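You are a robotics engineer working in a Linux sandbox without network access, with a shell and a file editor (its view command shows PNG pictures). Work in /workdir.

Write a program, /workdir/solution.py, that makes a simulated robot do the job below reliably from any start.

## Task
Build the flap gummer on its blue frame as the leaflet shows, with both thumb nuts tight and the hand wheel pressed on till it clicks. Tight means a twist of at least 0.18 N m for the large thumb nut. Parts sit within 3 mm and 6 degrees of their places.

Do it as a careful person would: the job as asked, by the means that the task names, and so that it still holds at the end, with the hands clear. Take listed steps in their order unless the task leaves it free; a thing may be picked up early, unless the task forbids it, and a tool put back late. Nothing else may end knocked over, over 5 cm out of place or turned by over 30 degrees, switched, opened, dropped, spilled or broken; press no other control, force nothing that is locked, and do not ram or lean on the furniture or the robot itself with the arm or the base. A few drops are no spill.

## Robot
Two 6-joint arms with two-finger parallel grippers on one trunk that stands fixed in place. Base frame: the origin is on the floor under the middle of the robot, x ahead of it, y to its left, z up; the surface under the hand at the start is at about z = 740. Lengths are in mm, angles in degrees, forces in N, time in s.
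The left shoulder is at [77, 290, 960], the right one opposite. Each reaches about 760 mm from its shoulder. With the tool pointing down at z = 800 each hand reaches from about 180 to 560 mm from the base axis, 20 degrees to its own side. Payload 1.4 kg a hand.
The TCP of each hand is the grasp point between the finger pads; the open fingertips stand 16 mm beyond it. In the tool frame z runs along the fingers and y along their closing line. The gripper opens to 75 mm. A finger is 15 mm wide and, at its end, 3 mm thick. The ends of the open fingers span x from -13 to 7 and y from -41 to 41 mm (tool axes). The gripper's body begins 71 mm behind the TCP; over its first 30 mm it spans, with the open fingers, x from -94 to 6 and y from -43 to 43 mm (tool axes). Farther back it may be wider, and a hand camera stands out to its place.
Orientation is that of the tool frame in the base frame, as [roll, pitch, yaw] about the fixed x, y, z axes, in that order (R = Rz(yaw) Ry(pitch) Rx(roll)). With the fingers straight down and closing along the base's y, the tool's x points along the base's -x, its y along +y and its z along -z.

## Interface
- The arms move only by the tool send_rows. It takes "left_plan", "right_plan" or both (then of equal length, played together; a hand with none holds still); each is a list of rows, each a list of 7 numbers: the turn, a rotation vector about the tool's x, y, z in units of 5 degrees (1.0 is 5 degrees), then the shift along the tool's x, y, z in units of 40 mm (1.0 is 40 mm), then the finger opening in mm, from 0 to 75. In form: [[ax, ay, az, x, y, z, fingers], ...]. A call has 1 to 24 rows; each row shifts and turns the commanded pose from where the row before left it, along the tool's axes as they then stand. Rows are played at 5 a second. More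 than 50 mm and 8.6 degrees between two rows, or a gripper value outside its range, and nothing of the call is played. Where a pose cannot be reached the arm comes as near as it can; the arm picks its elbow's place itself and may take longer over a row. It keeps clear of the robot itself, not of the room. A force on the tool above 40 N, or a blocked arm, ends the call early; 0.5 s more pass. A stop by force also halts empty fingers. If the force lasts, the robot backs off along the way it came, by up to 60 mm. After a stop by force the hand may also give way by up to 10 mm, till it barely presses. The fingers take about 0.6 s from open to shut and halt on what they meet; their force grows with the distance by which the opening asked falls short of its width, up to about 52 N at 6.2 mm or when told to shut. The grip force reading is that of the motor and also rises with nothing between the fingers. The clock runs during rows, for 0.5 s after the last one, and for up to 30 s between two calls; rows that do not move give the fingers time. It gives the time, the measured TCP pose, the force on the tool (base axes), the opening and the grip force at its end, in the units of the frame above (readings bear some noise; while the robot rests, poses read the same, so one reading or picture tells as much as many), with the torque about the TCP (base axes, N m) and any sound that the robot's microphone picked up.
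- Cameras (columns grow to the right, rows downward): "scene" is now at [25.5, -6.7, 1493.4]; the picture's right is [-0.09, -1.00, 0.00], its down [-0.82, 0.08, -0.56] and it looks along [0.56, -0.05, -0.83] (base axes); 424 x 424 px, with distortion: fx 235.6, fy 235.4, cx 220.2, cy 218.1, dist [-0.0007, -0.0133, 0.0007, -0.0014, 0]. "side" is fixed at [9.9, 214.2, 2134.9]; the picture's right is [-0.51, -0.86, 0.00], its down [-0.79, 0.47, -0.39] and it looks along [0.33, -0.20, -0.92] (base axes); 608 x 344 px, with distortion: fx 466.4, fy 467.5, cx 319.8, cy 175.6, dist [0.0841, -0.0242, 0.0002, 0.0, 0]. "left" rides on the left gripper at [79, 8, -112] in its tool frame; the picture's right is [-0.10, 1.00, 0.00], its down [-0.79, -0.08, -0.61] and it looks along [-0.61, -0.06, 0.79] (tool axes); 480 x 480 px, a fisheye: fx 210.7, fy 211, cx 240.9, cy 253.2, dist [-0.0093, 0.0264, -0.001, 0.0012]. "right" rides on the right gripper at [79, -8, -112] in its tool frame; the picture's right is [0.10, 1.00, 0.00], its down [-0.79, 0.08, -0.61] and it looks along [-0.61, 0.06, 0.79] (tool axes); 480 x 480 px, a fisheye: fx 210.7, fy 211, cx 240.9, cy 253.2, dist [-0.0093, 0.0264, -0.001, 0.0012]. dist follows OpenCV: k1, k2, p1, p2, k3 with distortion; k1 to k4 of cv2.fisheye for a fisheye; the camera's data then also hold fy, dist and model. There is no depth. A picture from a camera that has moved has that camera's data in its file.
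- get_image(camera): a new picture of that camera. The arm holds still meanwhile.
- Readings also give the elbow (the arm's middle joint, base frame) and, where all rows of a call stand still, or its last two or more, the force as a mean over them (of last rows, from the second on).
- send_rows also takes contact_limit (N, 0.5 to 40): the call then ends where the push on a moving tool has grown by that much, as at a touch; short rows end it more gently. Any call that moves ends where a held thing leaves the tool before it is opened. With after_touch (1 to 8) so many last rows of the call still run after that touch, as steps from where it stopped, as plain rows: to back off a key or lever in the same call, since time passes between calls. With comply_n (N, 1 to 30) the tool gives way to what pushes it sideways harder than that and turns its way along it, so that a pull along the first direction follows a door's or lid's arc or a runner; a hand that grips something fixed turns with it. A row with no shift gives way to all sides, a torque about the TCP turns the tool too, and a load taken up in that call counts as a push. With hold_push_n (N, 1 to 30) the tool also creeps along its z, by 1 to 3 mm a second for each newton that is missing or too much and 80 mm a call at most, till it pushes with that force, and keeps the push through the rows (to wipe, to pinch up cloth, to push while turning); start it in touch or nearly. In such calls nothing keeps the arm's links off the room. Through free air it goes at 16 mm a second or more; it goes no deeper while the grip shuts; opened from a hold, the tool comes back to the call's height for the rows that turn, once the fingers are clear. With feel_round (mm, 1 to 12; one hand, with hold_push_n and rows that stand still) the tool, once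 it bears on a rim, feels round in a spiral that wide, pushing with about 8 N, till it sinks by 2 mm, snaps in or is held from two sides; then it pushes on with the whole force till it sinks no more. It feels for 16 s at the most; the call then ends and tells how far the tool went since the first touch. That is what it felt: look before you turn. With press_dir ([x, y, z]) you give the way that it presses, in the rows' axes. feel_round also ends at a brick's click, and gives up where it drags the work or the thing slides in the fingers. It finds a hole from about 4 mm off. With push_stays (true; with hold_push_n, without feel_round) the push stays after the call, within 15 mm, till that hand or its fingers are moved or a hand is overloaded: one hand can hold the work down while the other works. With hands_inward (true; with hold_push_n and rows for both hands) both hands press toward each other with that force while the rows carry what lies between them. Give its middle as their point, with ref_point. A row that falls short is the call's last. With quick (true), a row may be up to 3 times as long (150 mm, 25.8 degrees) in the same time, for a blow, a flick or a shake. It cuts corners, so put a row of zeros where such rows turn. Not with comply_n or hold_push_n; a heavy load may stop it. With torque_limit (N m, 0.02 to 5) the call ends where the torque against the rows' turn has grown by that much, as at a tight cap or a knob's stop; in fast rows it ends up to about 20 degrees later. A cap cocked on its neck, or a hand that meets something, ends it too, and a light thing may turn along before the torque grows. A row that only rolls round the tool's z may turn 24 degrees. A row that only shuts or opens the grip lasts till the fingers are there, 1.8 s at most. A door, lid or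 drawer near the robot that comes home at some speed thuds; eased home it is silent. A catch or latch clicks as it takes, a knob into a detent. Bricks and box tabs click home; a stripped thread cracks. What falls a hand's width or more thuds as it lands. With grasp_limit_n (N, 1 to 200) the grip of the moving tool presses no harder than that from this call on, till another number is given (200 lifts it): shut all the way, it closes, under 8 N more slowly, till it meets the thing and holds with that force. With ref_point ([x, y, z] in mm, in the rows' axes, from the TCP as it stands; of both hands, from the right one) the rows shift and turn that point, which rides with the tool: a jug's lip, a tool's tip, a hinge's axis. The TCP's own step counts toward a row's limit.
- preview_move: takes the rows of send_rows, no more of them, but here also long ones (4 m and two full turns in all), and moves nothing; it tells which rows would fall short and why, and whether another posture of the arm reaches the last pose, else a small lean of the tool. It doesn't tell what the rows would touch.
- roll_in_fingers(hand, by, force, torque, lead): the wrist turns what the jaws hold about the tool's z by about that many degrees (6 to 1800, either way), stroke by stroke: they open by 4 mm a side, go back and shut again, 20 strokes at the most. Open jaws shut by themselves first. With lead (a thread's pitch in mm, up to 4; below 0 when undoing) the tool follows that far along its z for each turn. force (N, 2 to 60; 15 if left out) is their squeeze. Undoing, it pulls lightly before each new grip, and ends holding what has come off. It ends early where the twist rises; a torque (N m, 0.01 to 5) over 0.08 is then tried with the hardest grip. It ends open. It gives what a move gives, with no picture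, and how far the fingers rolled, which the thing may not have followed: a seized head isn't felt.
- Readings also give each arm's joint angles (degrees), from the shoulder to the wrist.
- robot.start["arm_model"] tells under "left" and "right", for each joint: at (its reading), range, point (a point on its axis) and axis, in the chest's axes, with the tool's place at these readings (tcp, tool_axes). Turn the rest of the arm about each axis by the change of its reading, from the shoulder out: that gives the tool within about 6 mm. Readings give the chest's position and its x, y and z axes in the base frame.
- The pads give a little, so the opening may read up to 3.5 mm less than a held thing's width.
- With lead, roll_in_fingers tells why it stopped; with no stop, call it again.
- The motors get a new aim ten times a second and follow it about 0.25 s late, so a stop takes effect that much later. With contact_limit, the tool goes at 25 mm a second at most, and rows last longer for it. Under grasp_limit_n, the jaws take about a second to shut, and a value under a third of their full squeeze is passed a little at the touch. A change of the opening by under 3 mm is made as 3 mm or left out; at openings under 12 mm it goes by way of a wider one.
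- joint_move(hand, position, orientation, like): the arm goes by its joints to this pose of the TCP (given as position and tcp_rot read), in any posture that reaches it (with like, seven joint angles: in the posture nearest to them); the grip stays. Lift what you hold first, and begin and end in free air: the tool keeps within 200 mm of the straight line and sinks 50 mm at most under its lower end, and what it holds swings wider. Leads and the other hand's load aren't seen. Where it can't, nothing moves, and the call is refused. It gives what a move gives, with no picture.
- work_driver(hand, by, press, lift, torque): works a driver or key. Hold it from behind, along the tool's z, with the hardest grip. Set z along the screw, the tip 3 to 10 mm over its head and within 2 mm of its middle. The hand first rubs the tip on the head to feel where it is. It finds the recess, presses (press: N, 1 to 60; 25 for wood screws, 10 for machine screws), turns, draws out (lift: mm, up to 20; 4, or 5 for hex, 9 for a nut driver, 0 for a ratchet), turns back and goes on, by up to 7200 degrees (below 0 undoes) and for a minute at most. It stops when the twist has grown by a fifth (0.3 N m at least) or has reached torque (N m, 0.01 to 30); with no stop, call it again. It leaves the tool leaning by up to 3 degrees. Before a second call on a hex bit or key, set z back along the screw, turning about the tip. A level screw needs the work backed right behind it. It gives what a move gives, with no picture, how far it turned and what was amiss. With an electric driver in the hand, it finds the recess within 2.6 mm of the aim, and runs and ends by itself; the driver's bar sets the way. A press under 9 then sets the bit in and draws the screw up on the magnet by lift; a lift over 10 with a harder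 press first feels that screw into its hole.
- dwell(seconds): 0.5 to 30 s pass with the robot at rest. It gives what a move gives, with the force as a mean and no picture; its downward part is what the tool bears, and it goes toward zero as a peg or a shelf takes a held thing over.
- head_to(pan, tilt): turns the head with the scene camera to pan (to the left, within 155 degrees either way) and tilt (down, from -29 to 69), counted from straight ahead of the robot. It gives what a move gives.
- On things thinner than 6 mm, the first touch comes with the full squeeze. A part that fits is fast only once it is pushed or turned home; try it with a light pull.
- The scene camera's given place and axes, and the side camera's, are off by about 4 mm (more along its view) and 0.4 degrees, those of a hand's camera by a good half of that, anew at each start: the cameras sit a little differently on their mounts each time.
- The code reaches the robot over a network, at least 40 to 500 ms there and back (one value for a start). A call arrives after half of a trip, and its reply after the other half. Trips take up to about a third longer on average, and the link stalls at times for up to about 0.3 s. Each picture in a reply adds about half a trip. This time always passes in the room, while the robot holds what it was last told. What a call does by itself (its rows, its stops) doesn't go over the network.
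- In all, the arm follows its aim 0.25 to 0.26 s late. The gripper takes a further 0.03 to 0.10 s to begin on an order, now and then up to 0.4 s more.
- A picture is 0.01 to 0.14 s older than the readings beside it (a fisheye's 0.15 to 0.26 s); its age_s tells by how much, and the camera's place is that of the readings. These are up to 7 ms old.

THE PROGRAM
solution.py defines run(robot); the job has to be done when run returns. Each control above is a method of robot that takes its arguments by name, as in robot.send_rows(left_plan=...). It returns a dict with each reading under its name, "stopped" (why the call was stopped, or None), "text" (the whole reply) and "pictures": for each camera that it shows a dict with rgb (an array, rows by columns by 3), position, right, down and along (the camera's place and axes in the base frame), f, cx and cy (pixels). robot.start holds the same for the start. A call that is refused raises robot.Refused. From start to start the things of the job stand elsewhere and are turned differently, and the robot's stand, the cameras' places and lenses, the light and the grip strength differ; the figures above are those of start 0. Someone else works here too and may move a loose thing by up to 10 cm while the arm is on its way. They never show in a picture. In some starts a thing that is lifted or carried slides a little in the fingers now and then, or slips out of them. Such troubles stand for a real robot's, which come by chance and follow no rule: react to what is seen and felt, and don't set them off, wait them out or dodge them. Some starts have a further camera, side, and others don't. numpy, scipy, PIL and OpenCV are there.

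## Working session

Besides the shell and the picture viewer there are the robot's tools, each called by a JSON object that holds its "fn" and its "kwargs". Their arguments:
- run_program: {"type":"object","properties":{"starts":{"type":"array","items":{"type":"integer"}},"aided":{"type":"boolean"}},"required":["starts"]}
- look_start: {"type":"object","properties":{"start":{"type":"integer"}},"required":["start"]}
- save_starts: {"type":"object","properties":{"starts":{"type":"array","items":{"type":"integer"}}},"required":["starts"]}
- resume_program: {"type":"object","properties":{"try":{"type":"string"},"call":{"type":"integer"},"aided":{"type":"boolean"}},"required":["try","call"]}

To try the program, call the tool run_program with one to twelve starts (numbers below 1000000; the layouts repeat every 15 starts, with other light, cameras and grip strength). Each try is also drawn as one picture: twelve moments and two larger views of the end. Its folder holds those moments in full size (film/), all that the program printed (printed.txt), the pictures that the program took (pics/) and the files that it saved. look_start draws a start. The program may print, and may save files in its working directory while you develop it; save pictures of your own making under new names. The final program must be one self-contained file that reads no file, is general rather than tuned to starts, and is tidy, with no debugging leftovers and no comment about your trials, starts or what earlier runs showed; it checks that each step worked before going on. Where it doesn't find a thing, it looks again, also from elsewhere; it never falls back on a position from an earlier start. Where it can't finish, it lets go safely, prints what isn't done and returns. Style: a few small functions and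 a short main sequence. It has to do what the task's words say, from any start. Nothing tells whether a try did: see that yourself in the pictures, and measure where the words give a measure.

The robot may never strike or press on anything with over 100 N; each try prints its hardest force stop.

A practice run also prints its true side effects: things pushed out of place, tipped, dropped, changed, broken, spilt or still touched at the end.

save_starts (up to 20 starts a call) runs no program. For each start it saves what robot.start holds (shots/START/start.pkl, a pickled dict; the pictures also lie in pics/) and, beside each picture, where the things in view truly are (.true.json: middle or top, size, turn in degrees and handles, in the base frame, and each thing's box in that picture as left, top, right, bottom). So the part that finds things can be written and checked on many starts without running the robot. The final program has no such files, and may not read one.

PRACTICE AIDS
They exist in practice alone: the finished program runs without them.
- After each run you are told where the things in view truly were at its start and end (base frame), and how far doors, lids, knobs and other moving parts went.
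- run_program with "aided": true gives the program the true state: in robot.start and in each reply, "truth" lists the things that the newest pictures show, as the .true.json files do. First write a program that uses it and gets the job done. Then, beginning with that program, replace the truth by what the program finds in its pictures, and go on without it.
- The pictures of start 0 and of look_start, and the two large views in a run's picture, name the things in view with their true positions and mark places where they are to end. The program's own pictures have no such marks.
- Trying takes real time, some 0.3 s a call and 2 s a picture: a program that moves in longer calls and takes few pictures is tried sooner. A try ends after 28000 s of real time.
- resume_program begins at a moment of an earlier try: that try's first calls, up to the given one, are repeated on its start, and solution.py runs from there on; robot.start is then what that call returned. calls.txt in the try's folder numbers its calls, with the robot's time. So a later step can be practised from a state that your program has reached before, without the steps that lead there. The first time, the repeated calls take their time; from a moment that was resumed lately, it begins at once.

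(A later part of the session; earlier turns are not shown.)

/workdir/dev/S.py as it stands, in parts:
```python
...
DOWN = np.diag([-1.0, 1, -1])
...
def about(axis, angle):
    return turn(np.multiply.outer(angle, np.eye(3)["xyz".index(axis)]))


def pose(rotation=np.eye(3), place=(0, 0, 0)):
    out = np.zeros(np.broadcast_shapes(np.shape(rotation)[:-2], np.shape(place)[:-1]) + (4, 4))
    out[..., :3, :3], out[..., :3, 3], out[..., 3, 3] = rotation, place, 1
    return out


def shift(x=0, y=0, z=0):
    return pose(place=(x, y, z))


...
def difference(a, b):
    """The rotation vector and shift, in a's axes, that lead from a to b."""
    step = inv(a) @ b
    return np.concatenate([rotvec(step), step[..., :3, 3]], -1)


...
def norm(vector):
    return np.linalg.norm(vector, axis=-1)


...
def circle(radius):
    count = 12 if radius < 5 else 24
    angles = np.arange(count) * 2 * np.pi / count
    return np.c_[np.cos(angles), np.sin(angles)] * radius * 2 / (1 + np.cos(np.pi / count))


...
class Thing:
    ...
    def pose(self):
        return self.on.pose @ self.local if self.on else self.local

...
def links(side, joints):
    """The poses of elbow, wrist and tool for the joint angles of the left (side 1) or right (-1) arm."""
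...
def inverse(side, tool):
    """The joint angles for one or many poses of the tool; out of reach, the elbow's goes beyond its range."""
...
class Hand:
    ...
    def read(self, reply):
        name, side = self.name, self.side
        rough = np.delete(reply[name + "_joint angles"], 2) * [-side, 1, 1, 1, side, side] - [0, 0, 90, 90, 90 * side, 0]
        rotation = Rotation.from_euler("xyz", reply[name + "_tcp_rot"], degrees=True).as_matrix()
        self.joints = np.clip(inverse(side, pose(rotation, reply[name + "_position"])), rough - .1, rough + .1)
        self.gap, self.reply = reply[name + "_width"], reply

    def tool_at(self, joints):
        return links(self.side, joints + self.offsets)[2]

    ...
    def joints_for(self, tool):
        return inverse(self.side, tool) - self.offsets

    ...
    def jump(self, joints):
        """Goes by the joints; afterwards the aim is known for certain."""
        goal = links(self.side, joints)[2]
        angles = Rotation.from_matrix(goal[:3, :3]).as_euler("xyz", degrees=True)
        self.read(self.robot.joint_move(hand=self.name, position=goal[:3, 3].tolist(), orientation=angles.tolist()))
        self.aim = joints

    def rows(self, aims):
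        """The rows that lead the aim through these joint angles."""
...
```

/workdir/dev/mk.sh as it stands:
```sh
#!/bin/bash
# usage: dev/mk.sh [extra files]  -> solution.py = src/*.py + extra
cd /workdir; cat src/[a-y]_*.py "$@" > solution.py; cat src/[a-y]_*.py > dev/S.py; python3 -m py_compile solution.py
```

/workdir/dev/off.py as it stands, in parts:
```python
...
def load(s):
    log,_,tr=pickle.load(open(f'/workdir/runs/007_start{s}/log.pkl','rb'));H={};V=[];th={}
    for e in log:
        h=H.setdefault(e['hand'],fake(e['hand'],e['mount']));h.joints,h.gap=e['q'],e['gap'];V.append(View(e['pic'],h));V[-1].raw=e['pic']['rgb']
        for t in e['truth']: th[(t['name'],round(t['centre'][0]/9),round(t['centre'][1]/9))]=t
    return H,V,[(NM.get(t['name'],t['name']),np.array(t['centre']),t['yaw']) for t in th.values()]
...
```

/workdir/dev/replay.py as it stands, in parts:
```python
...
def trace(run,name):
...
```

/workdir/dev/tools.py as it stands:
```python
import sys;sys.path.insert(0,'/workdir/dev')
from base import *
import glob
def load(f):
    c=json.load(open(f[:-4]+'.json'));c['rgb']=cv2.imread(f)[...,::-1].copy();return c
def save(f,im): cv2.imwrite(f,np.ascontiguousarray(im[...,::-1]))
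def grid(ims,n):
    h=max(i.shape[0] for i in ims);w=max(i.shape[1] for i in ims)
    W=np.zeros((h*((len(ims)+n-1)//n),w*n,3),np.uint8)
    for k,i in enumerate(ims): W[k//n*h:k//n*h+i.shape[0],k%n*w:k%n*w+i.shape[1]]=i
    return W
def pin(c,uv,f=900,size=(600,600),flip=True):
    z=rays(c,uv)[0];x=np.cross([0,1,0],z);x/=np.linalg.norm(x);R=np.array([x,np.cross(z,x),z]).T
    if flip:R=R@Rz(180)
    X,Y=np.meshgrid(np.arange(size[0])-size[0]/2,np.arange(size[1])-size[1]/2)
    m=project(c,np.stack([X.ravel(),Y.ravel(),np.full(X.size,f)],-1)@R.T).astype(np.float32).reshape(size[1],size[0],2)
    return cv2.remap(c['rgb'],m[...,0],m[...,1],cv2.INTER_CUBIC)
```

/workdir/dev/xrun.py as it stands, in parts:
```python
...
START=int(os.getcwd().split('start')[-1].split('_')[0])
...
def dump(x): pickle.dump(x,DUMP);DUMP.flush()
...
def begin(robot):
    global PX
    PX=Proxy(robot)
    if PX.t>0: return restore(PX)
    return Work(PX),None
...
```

```bash
cd /workdir && cat > /tmp/a.py <<'E'
from off import *
SURVEY=[(-55,330,10,-30),(-45,470,40,20),(-25,400,20,-60),(-20,480,40,-10),(-10,330,5,50),(10,480,35,45),(15,330,10,0),(40,470,35,-10),(50,330,10,30),(75,440,30,0),(90,300,5,-20)]
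def sp(side,az,r,tilt,head):
    a=np.radians(az*side);return pose(about('z',(az+head)*side)@about('y',-tilt)@DOWN,[60+r*np.cos(a),300*side+r*np.sin(a),925])
for s in (15,16,17,19,20,22,24,26,27,29):
    log,fr,_=pickle.load(open(f'/workdir/runs/007_start{s}/log.pkl','rb'))
    for side in (1,-1):
        L=[e for e in log if (e['hand']=='left')==(side==1)];Q=[inverse(side,sp(side,*x)) for x in SURVEY]
        prev=np.array([60*side,-25,15,-10,0,0.]);o=[]
        for e in L:
            aim=min(Q,key=lambda q:norm(q-e['q']));o.append((np.sign(aim-prev)[3],aim[1:4].sum(),(aim-e['q'])[3]));prev=aim
        print(s,side,' '.join(f'{"+" if w>0 else "-"}({p:.0f}){r:.1f}' for w,p,r in sorted(o)))
E
./py /tmp/a.py
```

```text
15 1 -(-39)-0.9 -(-38)-1.1 -(-34)-1.7 -(-30)-1.7 -(-24)-0.9 -(-9)-1.1 +(-10)0.8 +(-10)1.6 +(-9)0.9 +(-5)0.7 +(-3)0.7
15 -1 -(-39)-0.8 -(-38)-1.0 -(-34)-1.6 -(-30)-1.3 -(-24)-1.2 -(-9)-1.2 +(-10)0.7 +(-10)0.7 +(-9)1.1 +(-5)1.2 +(-3)1.0
16 1 -(-39)-1.0 -(-38)-1.1 -(-34)-1.3 -(-30)-1.8 -(-24)-0.1 -(-9)-1.9 +(-10)0.9 +(-10)0.9 +(-9)0.5 +(-5)0.9 +(-3)1.2
16 -1 -(-39)-1.2 -(-38)-1.1 -(-34)-1.0 -(-30)-1.5 -(-24)-0.8 -(-9)-0.7 +(-10)1.6 +(-10)1.3 +(-9)1.6 +(-5)1.1 +(-3)1.4
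17 1 -(-39)-1.3 -(-38)-1.2 -(-34)-1.3 -(-30)-1.6 -(-24)-1.2 -(-9)-0.8 +(-10)0.5 +(-10)1.4 +(-9)1.6 +(-5)1.2 +(-3)0.8
17 -1 -(-39)-1.5 -(-38)-1.2 -(-34)-1.9 -(-30)-1.1 -(-24)-1.9 -(-9)-1.3 +(-10)1.0 +(-10)1.8 +(-9)1.0 +(-5)1.7 +(-3)1.3
19 1 -(-39)-1.8 -(-38)-0.8 -(-34)-1.7 -(-30)-1.4 -(-24)-1.3 -(-9)-0.9 +(-10)1.4 +(-10)1.4 +(-9)1.4 +(-5)1.3 +(-3)1.0
19 -1 -(-39)-1.8 -(-38)-1.3 -(-34)-1.0 -(-30)-2.5 -(-24)-1.7 -(-9)-1.3 +(-10)1.0 +(-10)1.4 +(-9)1.4 +(-5)1.1 +(-3)1.1
20 1 -(-39)-1.2 -(-38)-0.7 -(-34)-1.4 -(-30)-1.3 -(-24)-0.6 -(-9)-1.3 +(-10)1.2 +(-10)1.3 +(-9)0.7 +(-5)2.3 +(-3)1.5
20 -1 -(-39)-1.3 -(-38)-1.0 -(-34)-1.7 -(-30)-1.4 -(-24)-1.2 -(-9)-0.7 +(-10)1.0 +(-10)1.5 +(-9)0.6 +(-5)0.0 +(-3)0.9
22 1 -(-39)-1.3 -(-38)-1.3 -(-34)-2.2 -(-30)-1.5 -(-24)-1.7 -(-9)-0.8 +(-10)0.9 +(-10)1.0 +(-9)1.2 +(-5)1.3 +(-3)1.5
22 -1 -(-39)-1.0 -(-38)-0.7 -(-34)-1.6 -(-30)-1.3 -(-24)-0.6 -(-9)-1.2 +(-10)1.0 +(-10)1.1 +(-9)1.0 +(-5)0.8 +(-3)0.8
24 1 -(-39)-1.0 -(-38)-1.7 -(-34)-1.1 -(-30)-1.3 -(-24)-0.5 -(-9)-1.0 +(-10)1.2 +(-10)1.3 +(-9)1.3 +(-5)0.9 +(-3)1.0
24 -1 -(-39)-1.6 -(-38)-1.7 -(-34)-2.0 -(-30)-2.0 -(-24)-2.0 -(-9)-1.2 +(-10)1.5 +(-10)1.4 +(-9)1.4 +(-5)0.9 +(-3)1.3
26 1 -(-39)-1.4 -(-38)-1.2 -(-34)-1.0 -(-30)-1.1 -(-24)-1.4 -(-9)-1.5 +(-10)1.6 +(-10)1.4 +(-9)1.2 +(-5)1.5 +(-3)1.0
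26 -1 -(-39)-1.3 -(-38)-1.1 -(-34)-1.6 -(-30)-1.6 -(-24)-1.4 -(-9)-1.5 +(-10)1.3 +(-10)1.4 +(-9)1.0 +(-5)0.9 +(-3)1.0
27 1 -(-39)-1.4 -(-38)-1.6 -(-34)-1.4 -(-30)-1.2 -(-24)-1.1 -(-9)-1.4 +(-10)1.5 +(-10)1.6 +(-9)1.3 +(-5)1.4 +(-3)1.2
27 -1 -(-39)-1.6 -(-38)-1.2 -(-34)-1.7 -(-30)-1.2 -(-24)-1.1 -(-9)-1.2 +(-10)1.0 +(-10)1.2 +(-9)1.0 +(-5)0.7 +(-3)1.3
29 1 -(-39)-1.1 -(-38)-1.1 -(-34)-1.6 -(-30)-1.3 -(-24)-1.2 -(-9)-1.3 +(-10)1.2 +(-10)1.3 +(-9)1.2 +(-5)1.0 +(-3)1.1
29 -1 -(-39)-1.0 -(-38)-1.5 -(-34)-1.4 -(-30)-0.7 -(-24)-1.2 -(-9)-1.2 +(-10)0.7 +(-10)1.1 +(-9)1.5 +(-5)1.0 +(-3)0.9
```

```bash
cd /workdir && cat > /tmp/a.py <<'E'
from off import *
for s in (15,16,17,19,20,22,24,26,27,29):
    log,fr,_=pickle.load(open(f'/workdir/runs/007_start{s}/log.pkl','rb'));o=[]
    for r in (330,590,400,560):
        F=[f for f in fr if f[1]==r and f[2]>1];t=[]
        for j in (1,2,3):
            e=[np.median([(f[5]-f[6])[j] for f in F if (f[6]-f[4])[j]*w>.25] or [np.nan]) for w in(-1,1)];t.append('%4.1f/%3.1f'%tuple(e))
        o.append(' '.join(t))
    print(s,' | '.join(o))
from replay import *
T=trace('011_start24','left')
for (_,_,_,q0,_),(n,fn,A,q,r) in zip(T,T[1:]):
    if n in(23,25,27,28,29,30,31,32): print(n,len(A),'q0',q0,'q',q,'lead',A[-2]-q,'rest',A[-1]-q,'\n  min',A.min(0),'max',A.max(0))
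E
./py /tmp/a.py; sed -n 25,40p runs/011_start24/calls.txt | cut -c1-150
```

```text
15 -1.7/1.4 -1.2/0.9 -1.1/0.9 |  nan/1.4 -0.8/1.2 -1.1/0.9 |  nan/1.6 -1.0/0.7 -0.7/0.9 | -2.5/1.4 -0.5/0.7 -1.2/0.6
16 -1.3/1.0 -1.1/1.1 -0.9/1.0 | -1.7/1.5 -1.0/nan -1.0/1.3 | -2.3/nan -0.5/0.8 -1.1/0.9 | -2.1/1.1 -1.1/0.2 -1.3/1.5
17 -1.7/1.4 -1.0/0.5 -0.9/0.9 |  nan/1.6 -0.9/0.6 -1.5/0.8 | -1.8/1.3 -1.2/0.4 -0.8/1.6 | -1.6/-0.6  2.0/0.7 -1.4/0.2
19 -1.6/1.6 -1.0/0.2 -1.3/1.4 |  nan/1.2  0.3/1.3 -1.7/1.0 |  nan/1.4 -1.0/0.4 -1.1/1.1 | -1.2/1.1  0.0/0.7 -1.3/0.8
20 -1.4/1.3 -1.1/0.5 -1.1/1.3 |  nan/1.5 -0.9/0.3 -1.6/1.6 |  nan/1.7 -1.2/0.7 -1.2/0.9 | -2.4/0.2  1.7/1.0 -1.7/-0.2
22 -1.6/1.2 -1.2/0.7 -1.2/1.3 | -1.7/1.3 -0.8/0.6 -1.6/1.4 | -1.7/1.2 -0.6/0.7 -1.3/1.0 | -2.0/1.8 -1.1/-0.1 -1.1/1.3
24 -1.4/1.1 -1.3/0.7 -1.0/1.1 |  nan/1.5 -0.6/1.0 -1.4/1.2 |  nan/1.6 -1.0/0.7 -1.3/1.4 | -2.4/1.7 -0.7/-0.4 -1.1/1.4
26 -1.5/1.3 -1.1/0.9 -1.3/1.1 |  nan/1.4 -0.7/-0.2 -1.7/1.5 |  nan/1.4 -1.1/0.9 -1.2/1.3 |  nan/1.1  0.2/0.8 -1.7/0.9
27 -1.6/1.2 -1.1/1.0 -1.1/1.1 |  nan/1.6 -1.0/0.8 -1.4/1.6 | -1.9/1.4 -0.4/0.9 -1.3/1.0 | -2.3/1.1 -0.8/0.8 -1.2/1.0
29 -1.7/1.2 -1.0/0.7 -1.3/1.1 |  nan/1.4 -0.9/nan -1.3/1.1 |  nan/1.0 -0.6/0.4 -0.9/1.0 | -2.2/1.5 -0.9/0.3 -1.2/1.2
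23 11 q0 [ 30.91  35.22   6.72 -41.93   0.51  12.3 ] q [ 30.87  29.39  -2.18 -27.1    0.49  12.43] lead [ 0.04 -1.89 -1.21  1.3   0.02 -0.14] rest [ 0.04 -0.39 -0.36  0.2   0.02 -0.14] 
  min [ 30.91  27.5   -3.39 -40.24   0.51  12.3 ] max [ 30.91  33.11   5.44 -25.8    0.51  12.3 ]
25 15 q0 [ 30.87  29.39  -2.18 -27.1    0.49  12.43] q [-10.41  -3.11  48.67 -55.57   2.15   7.01] lead [-0.42  0.83  0.71 -1.28  0.93 -0.79] rest [-0.09 -0.67 -0.14 -0.18 -0.17  0.01] 
  min [-10.84  -9.82  -0.41 -56.85   0.49   6.22] max [ 29.52  26.65  49.37 -28.6    3.08  11.5 ]
27 10 q0 [-10.41  -3.11  48.67 -55.57   2.15   7.01] q [-10.61  10.36  56.53 -77.12   1.99   7.1 ] lead [-0.5   1.78  1.   -2.3  -1.04 -0.09] rest [-0.17  0.28  0.15 -1.2   0.06 -0.09] 
  min [-11.11  -1.37  49.9  -79.42   0.95   7.01] max [-10.41  12.14  57.52 -57.77   2.15   7.01]
28 4 q0 [-10.61  10.36  56.53 -77.12   1.99   7.1 ] q [-10.73  10.58  56.58 -77.18   2.07   7.12] lead [ 0.12  1.84 -0.2  -1.92 -0.08 -0.03] rest [ 0.12  0.34 -0.2  -0.82 -0.08 -0.03] 
  min [-10.61  10.92  56.38 -79.09   1.99   7.1 ] max [-10.61  12.42  56.38 -77.99   1.99   7.1 ]
29 4 q0 [-10.73  10.58  56.58 -77.18   2.07   7.12] q [-10.75  10.62  56.53 -77.17   2.07   7.14] lead [ 0.02  1.76 -0.1  -1.99 -0.   -0.01] rest [ 0.02  0.26 -0.1  -0.89 -0.   -0.01] 
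  min [-10.73  10.87  56.43 -79.16   2.07   7.12] max [-10.73  12.37  56.43 -78.06   2.07   7.12]
30 4 q0 [-10.75  10.62  56.53 -77.17   2.07   7.14] q [-10.8   10.54  56.59 -77.25   2.1    7.19] lead [ 0.05  1.87 -0.21 -1.85 -0.02 -0.05] rest [ 0.05  0.37 -0.21 -0.75 -0.02 -0.05] 
  min [-10.75  10.91  56.38 -79.1    2.07   7.14] max [-10.75  12.41  56.38 -78.     2.07   7.14]
31 4 q0 [-10.8   10.54  56.59 -77.25   2.1    7.19] q [-10.73  10.35  56.5  -77.1    2.     7.12] lead [-0.07 -0.1  -0.06 -0.15  0.1   0.07] rest [-0.07 -0.1  -0.06 -0.15  0.1   0.07] 
  min [-10.8   10.24  56.44 -77.25   2.1    7.19] max [-10.8   10.24  56.44 -77.25   2.1    7.19]
32 8 q0 [-10.73  10.35  56.5  -77.1    2.     7.12] q [-10.67   1.7   53.35 -65.69   2.03   7.04] lead [-0.06 -0.72 -0.94  0.33 -0.03  0.07] rest [-0.06  0.78 -0.09 -0.77 -0.03  0.07] 
  min [-10.73   0.98  52.41 -75.     2.     7.12] max [-10.73   7.79  55.25 -65.35   2.     7.12]
25 48.2 s send_rows
26 48.3 s get_image
27 51.1 s send_rows
28 52.5 s send_rows
29 54.0 s send_rows
30 55.4 s send_rows
31 56.8 s send_rows
32 59.1 s send_rows
33 63.3 s send_rows
34 63.5 s get_image
35 65.8 s send_rows
36 66.0 s get_image
37 67.6 s send_rows
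38 69.0 s send_rows
39 70.5 s send_rows
40 71.9 s send_rows
```

```bash
cd /workdir && cat > dev/x4.py <<'E'
def run(robot):
    work,tag=begin(robot);h=work.hands[0]
    f=open('/workdir/runs/011_start24/dump.pkl','rb')
    while 1:
        d=pickle.load(f)
        if d[0]=='call' and d[1]==25: break
    print(robot.preview_move(**d[3])['text'][:600])
    r=robot.send_rows(**d[3]);print(r['text'][:100],'...',r['text'][-500:]);h.read(r)
    # self-collision boundary
    out=[]
    for z in (770,830,900,960):
      for spin in (0,60,115):
        for tilt in (0,20,-20):
            res=None
            for az in (-30,):
                q=h.joints_for(pose(about('z',az)@about('y',-tilt)@DOWN@about('z',spin),[60+330*np.cos(np.radians(az)),300+330*np.sin(np.radians(az)),z]))
                if tilt==0 and spin==0 and z==770: h.jump(h.joints_for(shift(z=150)@h.tool_at(q)));base=h.aim
                h.aim=base;G=links(1,q)[2];rows=[];last=links(1,base)[2]
                rs=np.arange(330,90,-12)
                for r_ in rs:
                    P=pose(G[:3,:3],[60+r_*np.cos(np.radians(az)),300+r_*np.sin(np.radians(az)),z]);rows.append([*(difference(last,P)/[5,5,5,40,40,40]).tolist(),75.]);last=P
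                t=robot.preview_move(left_plan=rows)['text'];log(z,spin,tilt,t[:330].replace('\n',' | '))
E
dev/mk.sh dev/xrun.py dev/x4.py
```

```text
(no output)
```

{"fn": "resume_program", "kwargs": {"try": "011_start24", "call": 24}}

```text
start 24: the program crashed; ended at 44 s after 0 calls; force stops 0; side effects: none; picture: runs/012_start24/film.png
truly, at the start (base frame, mm): gummer frame middle [423.0, 399.0, 809.0], turned -45.0 degrees; bearing block middle [255.0, 387.0, 756.0], turned -144.0 degrees; bearing block middle [550.0, 494.0, 756.0], turned -164.0 degrees; bearing block middle [280.0, 260.0, 756.0], turned 89.0 degrees; bearing block middle [491.0, 544.0, 756.0], turned -136.0 degrees; brass gumming roller middle [263.0, 629.0, 766.0], turned -112.0 degrees; red pressure roller middle [286.0, 706.0, 766.0], turned -112.0 degrees; paste trough middle [153.0, 540.0, 751.0], turned -56.0 degrees; wiper bar middle [37.0, 510.0, 751.0], turned 133.0 degrees; feed table middle [792.0, 302.0, 757.0], turned -48.0 degrees; guide fence middle [552.0, 338.0, 748.0], turned 129.0 degrees; cap plate middle [400.0, 245.0, 744.0], turned 179.0 degrees; rubber buffer middle [476.0, 56.0, 745.0], turned -151.0 degrees; guide fence middle [688.0, 77.0, 748.0], turned -90.0 degrees; cap plate middle [625.0, 171.0, 744.0], turned 63.0 degrees; large thumb nut middle [565.0, -4.0, 746.0], turned -171.0 degrees
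truly, at the end (base frame, mm): gummer frame middle [423.0, 399.0, 809.0], turned -45.0 degrees; bearing block middle [255.0, 387.0, 756.0], turned -144.0 degrees; bearing block middle [550.0, 494.0, 756.0], turned -164.0 degrees; bearing block middle [280.0, 260.0, 756.0], turned 89.0 degrees; bearing block middle [369.0, 472.0, 802.0], turned 136.0 degrees; brass gumming roller middle [263.0, 629.0, 766.0], turned -112.0 degrees; red pressure roller middle [286.0, 706.0, 766.0], turned -112.0 degrees; paste trough middle [153.0, 540.0, 751.0], turned -56.0 degrees; wiper bar middle [37.0, 510.0, 751.0], turned 133.0 degrees; feed table middle [792.0, 302.0, 757.0], turned -48.0 degrees; guide fence middle [552.0, 338.0, 748.0], turned 129.0 degrees; cap plate middle [400.0, 245.0, 744.0], turned 179.0 degrees; guide fence middle [688.0, 77.0, 748.0], turned -90.0 degrees; cap plate middle [625.0, 171.0, 744.0], turned 63.0 degrees; rubber buffer middle [513.0, 263.0, 745.0], turned 66.0 degrees; large thumb nut middle [565.0, -4.0, 746.0], turned -171.0 degrees
Traceback (most recent call last):
  File "solution.py", line 1191, in run
    work,tag=begin(robot);h=work.hands[0]
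             ~~~~~^^^^^^^
  File "solution.py", line 1181, in begin
    if PX.t>0: return restore(PX)
                      ~~~~~~~^^^^
  File "solution.py", line 1170, in restore
    st=pickle.load(open(f'/workdir/data/ck/{START}_{PX.t:.1f}.pkl','rb'));w=Work.__new__(Work);w.hands=[];w.things=[];w.__dict__.update(st['more']);PX.n=st['n']
                   ~~~~^^^^^^^^^^^^^^^^^^^^^^^^^^^^^^^^^^^^^^^^^^^^^^^^^
FileNotFoundError: [Errno 2] No such file or directory: '/workdir/data/ck/24_44.4.pkl'
```

```bash
cd /workdir && python3 - <<'E'
s=open('dev/xrun.py').read()
s=s.replace("st=pickle.load(open(f'/workdir/data/ck/{START}_{PX.t:.1f}.pkl','rb'));","st=pickle.load(open(max((f for f in glob.glob(f'/workdir/data/ck/{START}_*.pkl') if -.1<PX.t-float(f.split('_')[-1][:-4])<.9),key=os.path.getmtime),'rb'));")
open('dev/xrun.py','w').write(s)
E
dev/mk.sh dev/xrun.py dev/x4.py
```

```text
(no output)
```

{"fn": "resume_program", "kwargs": {"try": "011_start24", "call": 24}}

```text
start 24: the program ran to its end; ended at 54 s after 39 calls; force stops 0; side effects: none; picture: runs/013_start24/film.png
truly, at the start (base frame, mm): gummer frame middle [423.0, 399.0, 809.0], turned -45.0 degrees; bearing block middle [255.0, 387.0, 756.0], turned -144.0 degrees; bearing block middle [550.0, 494.0, 756.0], turned -164.0 degrees; bearing block middle [280.0, 260.0, 756.0], turned 89.0 degrees; bearing block middle [491.0, 544.0, 756.0], turned -136.0 degrees; brass gumming roller middle [263.0, 629.0, 766.0], turned -112.0 degrees; red pressure roller middle [286.0, 706.0, 766.0], turned -112.0 degrees; paste trough middle [153.0, 540.0, 751.0], turned -56.0 degrees; wiper bar middle [37.0, 510.0, 751.0], turned 133.0 degrees; feed table middle [792.0,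 302.0, 757.0], turned -48.0 degrees; guide fence middle [552.0, 338.0, 748.0], turned 129.0 degrees; cap plate middle [400.0, 245.0, 744.0], turned 179.0 degrees; rubber buffer middle [476.0, 56.0, 745.0], turned -151.0 degrees; guide fence middle [688.0, 77.0, 748.0], turned -90.0 degrees; cap plate middle [625.0, 171.0, 744.0], turned 63.0 degrees; large thumb nut middle [565.0, -4.0, 746.0], turned -171.0 degrees
truly, at the end (base frame, mm): gummer frame middle [423.0, 399.0, 809.0], turned -45.0 degrees; bearing block middle [255.0, 387.0, 756.0], turned -144.0 degrees; bearing block middle [550.0, 494.0, 756.0], turned -164.0 degrees; bearing block middle [280.0, 260.0, 756.0], turned 89.0 degrees; bearing block middle [369.0, 472.0, 802.0], turned 136.0 degrees; brass gumming roller middle [263.0, 629.0, 766.0], turned -112.0 degrees; red pressure roller middle [286.0, 706.0, 766.0], turned -112.0 degrees; paste trough middle [153.0, 540.0, 751.0], turned -56.0 degrees; wiper bar middle [37.0, 510.0, 751.0], turned 133.0 degrees; feed table middle [792.0, 302.0, 757.0], turned -48.0 degrees; guide fence middle [552.0, 338.0, 748.0], turned 129.0 degrees; cap plate middle [400.0, 245.0, 744.0], turned 179.0 degrees; guide fence middle [688.0, 77.0, 748.0], turned -90.0 degrees; cap plate middle [625.0, 171.0, 744.0], turned 63.0 degrees; rubber buffer middle [513.0, 263.0, 745.0], turned 66.0 degrees; large thumb nut middle [565.0, -4.0, 746.0], turned -171.0 degrees
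every row is in reach
time: 48.2
left_position: [276.0, 260.9, 847.2]
left_tcp_rot: [179.3, 10.3, 176.9]
left_force: [2.3, ...  [65.1, 299.1, 1224.0]
right_position: [147.5, -453.9, 1058.9]
right_tcp_rot: [-179.6, 18.6, 119.6]
right_force: [0.9, -1.1, 1.2]
right_wrist_torque: [0.03, 0.06, -0.03]
right_width: 75.0
right_grip_force: 0.0
right_joint angles: [-59.9, -24.4, 0.0, 104.8, 81.1, 90.6, 0.4]
right_elbow: [15.0, -223.0, 1199.9]
left joints allow a turn about the tool's z of: [130.0, -120.0]
chest position: [0.1, 0.0, 960.0]
chest axes: [[1.0, 0.0, 0.0], [0.0, 1.0, 0.0], [0.0, 0.0, 1.0]]
head pan, tilt: [43.2, 56.3]
```

```bash
cd /workdir && cut -c15-260 runs/013_start24/log.txt | grep -v '!' | head -40; cat runs/013_start24/printed.txt | head -20
```

```text
770 0 0 left hand would fall short: row 15, 16, 17, 18, 19, 20 (row 15: the arm would meet the robot's body; short by 5.0 mm and 0.0 degrees; no clear posture reaches the last pose from here)
770 0 20 left hand would fall short: row 8, 9, 10, 11, 12, 13, 14, 15, 16, 17, 18, 19, 20 (row 8: the arm would meet the robot's body; short by 13.0 mm and 0.0 degrees; no clear posture reaches the last pose from here)
770 0 -20 left hand would fall short: row 17, 18, 19, 20 (row 17: the arm would meet the robot's body; short by 10.0 mm and 0.0 degrees; no clear posture reaches the last pose from here)
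770 60 0 left hand would fall short: row 13, 14, 15, 16, 17, 18, 19, 20 (row 13: the arm would meet the robot's body; short by 10.0 mm and 0.0 degrees; no clear posture reaches the last pose from here)
770 60 20 left hand would fall short: row 11, 12, 13, 14, 15, 16, 17, 18, 19, 20 (row 11: the arm would meet the robot's body; short by 10.0 mm and 0.0 degrees; no clear posture reaches the last pose from here)
770 60 -20 left hand would fall short: row 15, 16, 17, 18, 19, 20 (row 15: the arm would meet the robot's body; short by 13.0 mm and 0.0 degrees; no clear posture reaches the last pose from here)
770 115 0 left hand would fall short: row 8, 9, 10, 11, 12, 13, 14, 15, 16, 17, 18, 19, 20 (row 8: the arm would meet the robot's body; short by 4.0 mm and 0.0 degrees; no clear posture reaches the last pose from here)
770 115 20 left hand would fall short: row 7, 8, 9, 10, 11, 12, 13, 14, 15, 16, 17, 18, 19, 20 (row 7: the arm would meet the robot's body; short by 11.0 mm and 0.0 degrees; no clear posture reaches the last pose from here)
770 115 -20 left hand would fall short: row 10, 11, 12, 13, 14, 15, 16, 17, 18, 19, 20 (row 10: the arm would meet the robot's body; short by 5.0 mm and 0.0 degrees; no clear posture reaches the last pose from here)
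830 0 0 left hand would fall short: row 15, 16, 17, 18, 19, 20 (row 15: the arm would meet the robot's body; short by 9.0 mm and 0.0 degrees; no clear posture reaches the last pose from here)
830 0 20 left hand would fall short: row 13, 14, 15, 16, 17, 18, 19, 20 (row 13: the arm would meet the robot's body; short by 3.0 mm and 0.0 degrees; no clear posture reaches the last pose from here)
830 0 -20 left hand would fall short: row 16, 17, 18, 19, 20 (row 16: the arm would meet the robot's body; short by 7.0 mm and 0.0 degrees; no clear posture reaches the last pose from here)
830 60 0 left hand would fall short: row 14, 15, 16, 17, 18, 19, 20 (row 14: the arm would meet the robot's body; short by 8.0 mm and 0.0 degrees; no clear posture reaches the last pose from here)
830 60 20 left hand would fall short: row 12, 13, 14, 15, 16, 17, 18, 19, 20 (row 12: the arm would meet the robot's body; short by 9.0 mm and 0.0 degrees; no clear posture reaches the last pose from here)
830 60 -20 left hand would fall short: row 15, 16, 17, 18, 19, 20 (row 15: the arm would meet the robot's body; short by 9.0 mm and 0.0 degrees; no clear posture reaches the last pose from here)
830 115 0 left hand would fall short: row 13, 14, 15, 16, 17, 18, 19, 20 (row 13: the arm would meet the robot's body; short by 10.0 mm and 0.0 degrees; no clear posture reaches the last pose from here)
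830 115 20 left hand would fall short: row 7, 8, 9, 10, 11, 12, 13, 14, 15, 16, 17, 18, 19, 20 (row 7: the arm would meet the robot's body; short by 9.0 mm and 0.0 degrees; no clear posture reaches the last pose from here)
830 115 -20 left hand would fall short: row 15, 16, 17, 18, 19, 20 (row 15: the arm would meet the robot's body; short by 9.0 mm and 0.0 degrees; no clear posture reaches the last pose from here)
900 0 0 left hand would fall short: row 16, 17, 18, 19, 20 (row 16: the arm would meet the robot's body; short by 6.0 mm and 0.0 degrees; no clear posture reaches the last pose from here; it does with the tool turned by [-7.0, 29.0, 0.0] degrees 
900 0 20 left hand would fall short: row 12, 13, 14, 15, 16, 17, 18, 19, 20 (row 12: the arm would meet the robot's body; short by 3.0 mm and 0.0 degrees; no clear posture reaches the last pose from here)
900 0 -20 every row is in reach
900 60 0 left hand would fall short: row 19, 20 (row 19: the arm would meet the robot's body; short by 9.0 mm and 0.0 degrees; no clear posture reaches the last pose from here; it does with the tool turned by [1.0, 30.0, 0.0] degrees about the ba
900 60 20 left hand would fall short: row 18, 19, 20 (row 18: the arm would meet the robot's body; short by 12.0 mm and 0.0 degrees; no clear posture reaches the last pose from here)
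900 60 -20 every row is in reach
900 115 0 left hand would fall short: row 17, 18, 19, 20 (row 17: the arm would meet the robot's body; short by 11.0 mm and 0.0 degrees; no clear posture reaches the last pose from here)
900 115 20 left hand would fall short: row 16, 17, 18, 19, 20 (row 16: the arm would meet the robot's body; short by 10.0 mm and 0.0 degrees; no clear posture reaches the last pose from here)
900 115 -20 left hand would fall short: row 19, 20 (row 19: the arm would meet the robot's body; short by 9.0 mm and 0.0 degrees; no clear posture reaches the last pose from here)
960 0 0 every row is in reach
960 0 20 left hand would fall short: row 17, 18, 19, 20 (row 17: the arm would meet the robot's body; short by 7.0 mm and 0.0 degrees; no clear posture reaches the last pose from here; it does with the tool turned by [-3.0, 14.0, -4.0] degrees ab
960 0 -20 left hand would fall short: row 1, 2, 3, 4, 5, 6, 7 (row 1: joint 4 at its end (1 is at the shoulder); short by 15.0 mm and 7.0 degrees; another posture of the arm reaches the last pose)
960 60 0 left hand would fall short: row 20 (row 20: the arm would meet the robot's body; short by 6.0 mm and 0.0 degrees; no clear posture reaches the last pose from here)
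960 60 20 left hand would fall short: row 19, 20 (row 19: the arm would meet the robot's body; short by 10.0 mm and 0.0 degrees; no clear posture reaches the last pose from here)
960 60 -20 left hand would fall short: row 1, 2, 3, 4, 5, 6, 7, 20 (row 1: joint 4 at its end (1 is at the shoulder); short by 14.0 mm and 20.0 degrees; no clear posture reaches the last pose from here; it does with the tool turned by [-29.0, 0.0
960 115 0 left hand would fall short: row 19, 20 (row 19: the arm would meet the robot's body; short by 7.0 mm and 0.0 degrees; no clear posture reaches the last pose from here)
960 115 20 left hand would fall short: row 16, 17, 18, 19, 20 (row 16: the arm would meet the robot's body; short by 5.0 mm and 0.0 degrees; no clear posture reaches the last pose from here)
960 115 -20 left hand would fall short: row 1, 2, 3, 4, 5, 6, 7, 8, 9, 10, 12, 13, 14, 15, 16, 17, 18, 19, 20 (row 1: joint 4 at its end (1 is at the shoulder); short by 13.0 mm and 31.0 degrees; no clear posture reaches the last pose from here)
every row is in reach
time: 48.2
left_position: [276.0, 260.9, 847.2]
left_tcp_rot: [179.3, 10.3, 176.9]
left_force: [2.3, ...  [65.1, 299.1, 1224.0]
right_position: [147.5, -453.9, 1058.9]
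right_tcp_rot: [-179.6, 18.6, 119.6]
right_force: [0.9, -1.1, 1.2]
right_wrist_torque: [0.03, 0.06, -0.03]
right_width: 75.0
right_grip_force: 0.0
right_joint angles: [-59.9, -24.4, 0.0, 104.8, 81.1, 90.6, 0.4]
right_elbow: [15.0, -223.0, 1199.9]
left joints allow a turn about the tool's z of: [130.0, -120.0]
chest position: [0.1, 0.0, 960.0]
chest axes: [[1.0, 0.0, 0.0], [0.0, 1.0, 0.0], [0.0, 0.0, 1.0]]
head pan, tilt: [43.2, 56.3]
```

```bash
cd /workdir && cat > /tmp/a.py <<'E'
from off import *
import json
from PIL import Image
ims=[np.array(Image.open(f'/workdir/runs/011_start24/pics/000_{c}.png').convert('RGB')) for c in('side','scene')]
out=[]
for c,im in zip(('side','scene'),ims):
    j=json.load(open(f'/workdir/runs/011_start24/pics/000_{c}.json'));R=np.array([j['right'],j['down'],j['along']]);K=np.array([[j['f'],0,j['cx']],[0,j.get('fy',j['f']),j['cy']],[0,0,1]])
    im=cv2.resize(im,None,fx=2,fy=2,interpolation=cv2.INTER_CUBIC)
    for x in(-100,0,100,150,200):
        for y in range(-500,501,100):
            p=cv2.projectPoints(((np.array([[x,y,893.]])-j['position'])@R.T),np.zeros(3),np.zeros(3),K,np.array(j.get('dist',[0]*5),float))[0][0,0]*2
            if abs(p).max()<3000: cv2.circle(im,tuple(p.astype(int)),3,(255,0,0) if x!=100 else (0,255,0),-1)
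    out.append(im)
Image.fromarray(out[0]).save('/workdir/v/a.png')
E
./py /tmp/a.py
```

```text
(no output)
```

View /workdir/v/a.png

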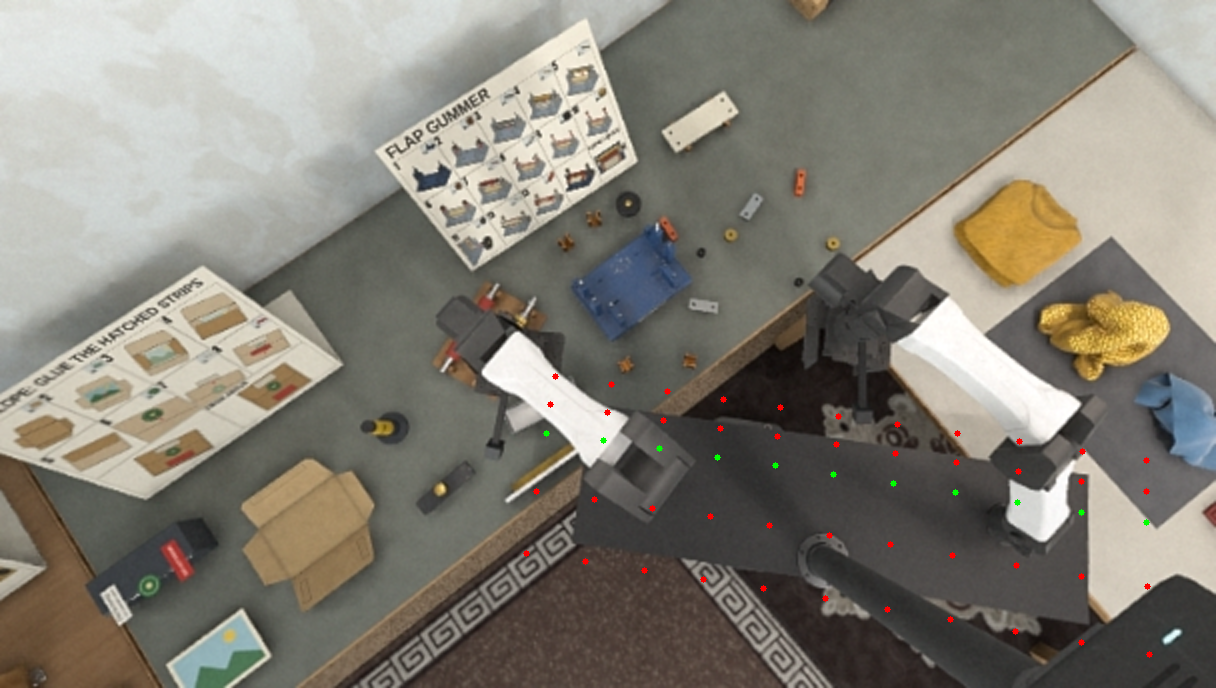

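```bash
cd /workdir && head -c 900 shots/9/pics/000_scene.true.json; echo; python3 - <<'E'
import json,glob
d=json.load(open('/workdir/shots/9/pics/000_scene.true.json'))
for t in (d if isinstance(d,list) else d['things']): print(t)
E
```

```text
{"time_s": 0.0, "things": [{"name": "gummer frame", "centre": [423.0, 399.0, 809.0], "size": [210.0, 141.0, 139.0], "yaw": -45.0, "tilt": 0, "foot_top_z": [740.0, 879.0], "box": [198, 185, 249, 228]}, {"name": "bearing block", "centre": [255.0, 387.0, 756.0], "size": [21.0, 27.0, 32.0], "yaw": -144.0, "tilt": 0, "foot_top_z": [740.0, 772.0], "box": [192, 234, 200, 243]}, {"name": "bearing block", "centre": [550.0, 494.0, 756.0], "size": [21.0, 27.0, 32.0], "yaw": -164.0, "tilt": 0, "foot_top_z": [740.0, 772.0], "box": [225, 180, 229, 188]}, {"name": "bearing block", "centre": [280.0, 260.0, 756.0], "size": [21.0, 27.0, 32.0], "yaw": 89.0, "tilt": 0, "foot_top_z": [740.0, 772.0], "box": [220, 249, 229, 260]}, {"name": "bearing block", "centre": [491.0, 544.0, 756.0], "size": [21.0, 27.0, 32.0], "yaw": -136.0, "tilt": 0, "foot_top_z": [740.0, 772.0]}, {"name": "brass gumming roller", "cent
{'name': 'gummer frame', 'centre': [423.0, 399.0, 809.0], 'size': [210.0, 141.0, 139.0], 'yaw': -45.0, 'tilt': 0, 'foot_top_z': [740.0, 879.0], 'box': [198, 185, 249, 228]}
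{'name': 'bearing block', 'centre': [255.0, 387.0, 756.0], 'size': [21.0, 27.0, 32.0], 'yaw': -144.0, 'tilt': 0, 'foot_top_z': [740.0, 772.0], 'box': [192, 234, 200, 243]}
{'name': 'bearing block', 'centre': [550.0, 494.0, 756.0], 'size': [21.0, 27.0, 32.0], 'yaw': -164.0, 'tilt': 0, 'foot_top_z': [740.0, 772.0], 'box': [225, 180, 229, 188]}
{'name': 'bearing block', 'centre': [280.0, 260.0, 756.0], 'size': [21.0, 27.0, 32.0], 'yaw': 89.0, 'tilt': 0, 'foot_top_z': [740.0, 772.0], 'box': [220, 249, 229, 260]}
{'name': 'bearing block', 'centre': [491.0, 544.0, 756.0], 'size': [21.0, 27.0, 32.0], 'yaw': -136.0, 'tilt': 0, 'foot_top_z': [740.0, 772.0]}
{'name': 'brass gumming roller', 'centre': [263.0, 629.0, 766.0], 'size': [34.0, 34.0, 222.0], 'yaw': -112.0, 'tilt': 90, 'foot_top_z': [747.0, 785.0], 'box': [137, 195, 183, 213]}
{'name': 'red pressure roller', 'centre': [286.0, 706.0, 766.0], 'size': [28.0, 28.0, 206.0], 'yaw': -112.0, 'tilt': 90, 'foot_top_z': [750.0, 782.0], 'box': [147, 184, 174, 196]}
{'name': 'paste trough', 'centre': [153.0, 540.0, 751.0], 'size': [152.0, 50.0, 23.0], 'yaw': -56.0, 'tilt': 0, 'foot_top_z': [740.0, 763.0], 'box': [139, 224, 172, 241]}
{'name': 'wiper bar', 'centre': [37.0, 510.0, 751.0], 'size': [200.0, 24.0, 22.0], 'yaw': 133.0, 'tilt': 0, 'foot_top_z': [740.0, 762.0], 'box': [102, 258, 132, 263]}
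{'name': 'feed table', 'centre': [792.0, 302.0, 757.0], 'size': [160.0, 56.0, 6.0], 'yaw': -48.0, 'tilt': 0, 'foot_top_z': [754.0, 760.0], 'box': [271, 172, 306, 182]}
{'name': 'guide fence', 'centre': [552.0, 338.0, 748.0], 'size': [14.0, 52.0, 16.0], 'yaw': 129.0, 'tilt': 0, 'foot_top_z': [740.0, 756.0], 'box': [250, 197, 254, 208]}
{'name': 'cap plate', 'centre': [400.0, 245.0, 744.0], 'size': [22.0, 58.0, 9.0], 'yaw': 179.0, 'tilt': 0, 'foot_top_z': [740.0, 749.0], 'box': [240, 232, 255, 243]}
{'name': 'rubber buffer', 'centre': [476.0, 56.0, 745.0], 'size': [18.0, 18.0, 10.0], 'yaw': -151.0, 'tilt': 0, 'foot_top_z': [740.0, 750.0]}
{'name': 'guide fence', 'centre': [688.0, 77.0, 748.0], 'size': [14.0, 52.0, 16.0], 'yaw': -90.0, 'tilt': 0, 'foot_top_z': [740.0, 756.0]}
{'name': 'cap plate', 'centre': [625.0, 171.0, 744.0], 'size': [22.0, 58.0, 9.0], 'yaw': 63.0, 'tilt': 0, 'foot_top_z': [740.0, 749.0], 'box': [285, 210, 300, 218]}
{'name': 'rubber buffer', 'centre': [513.0, 263.0, 745.0], 'size': [18.0, 18.0, 10.0], 'yaw': 66.0, 'tilt': 0, 'foot_top_z': [740.0, 750.0]}
```

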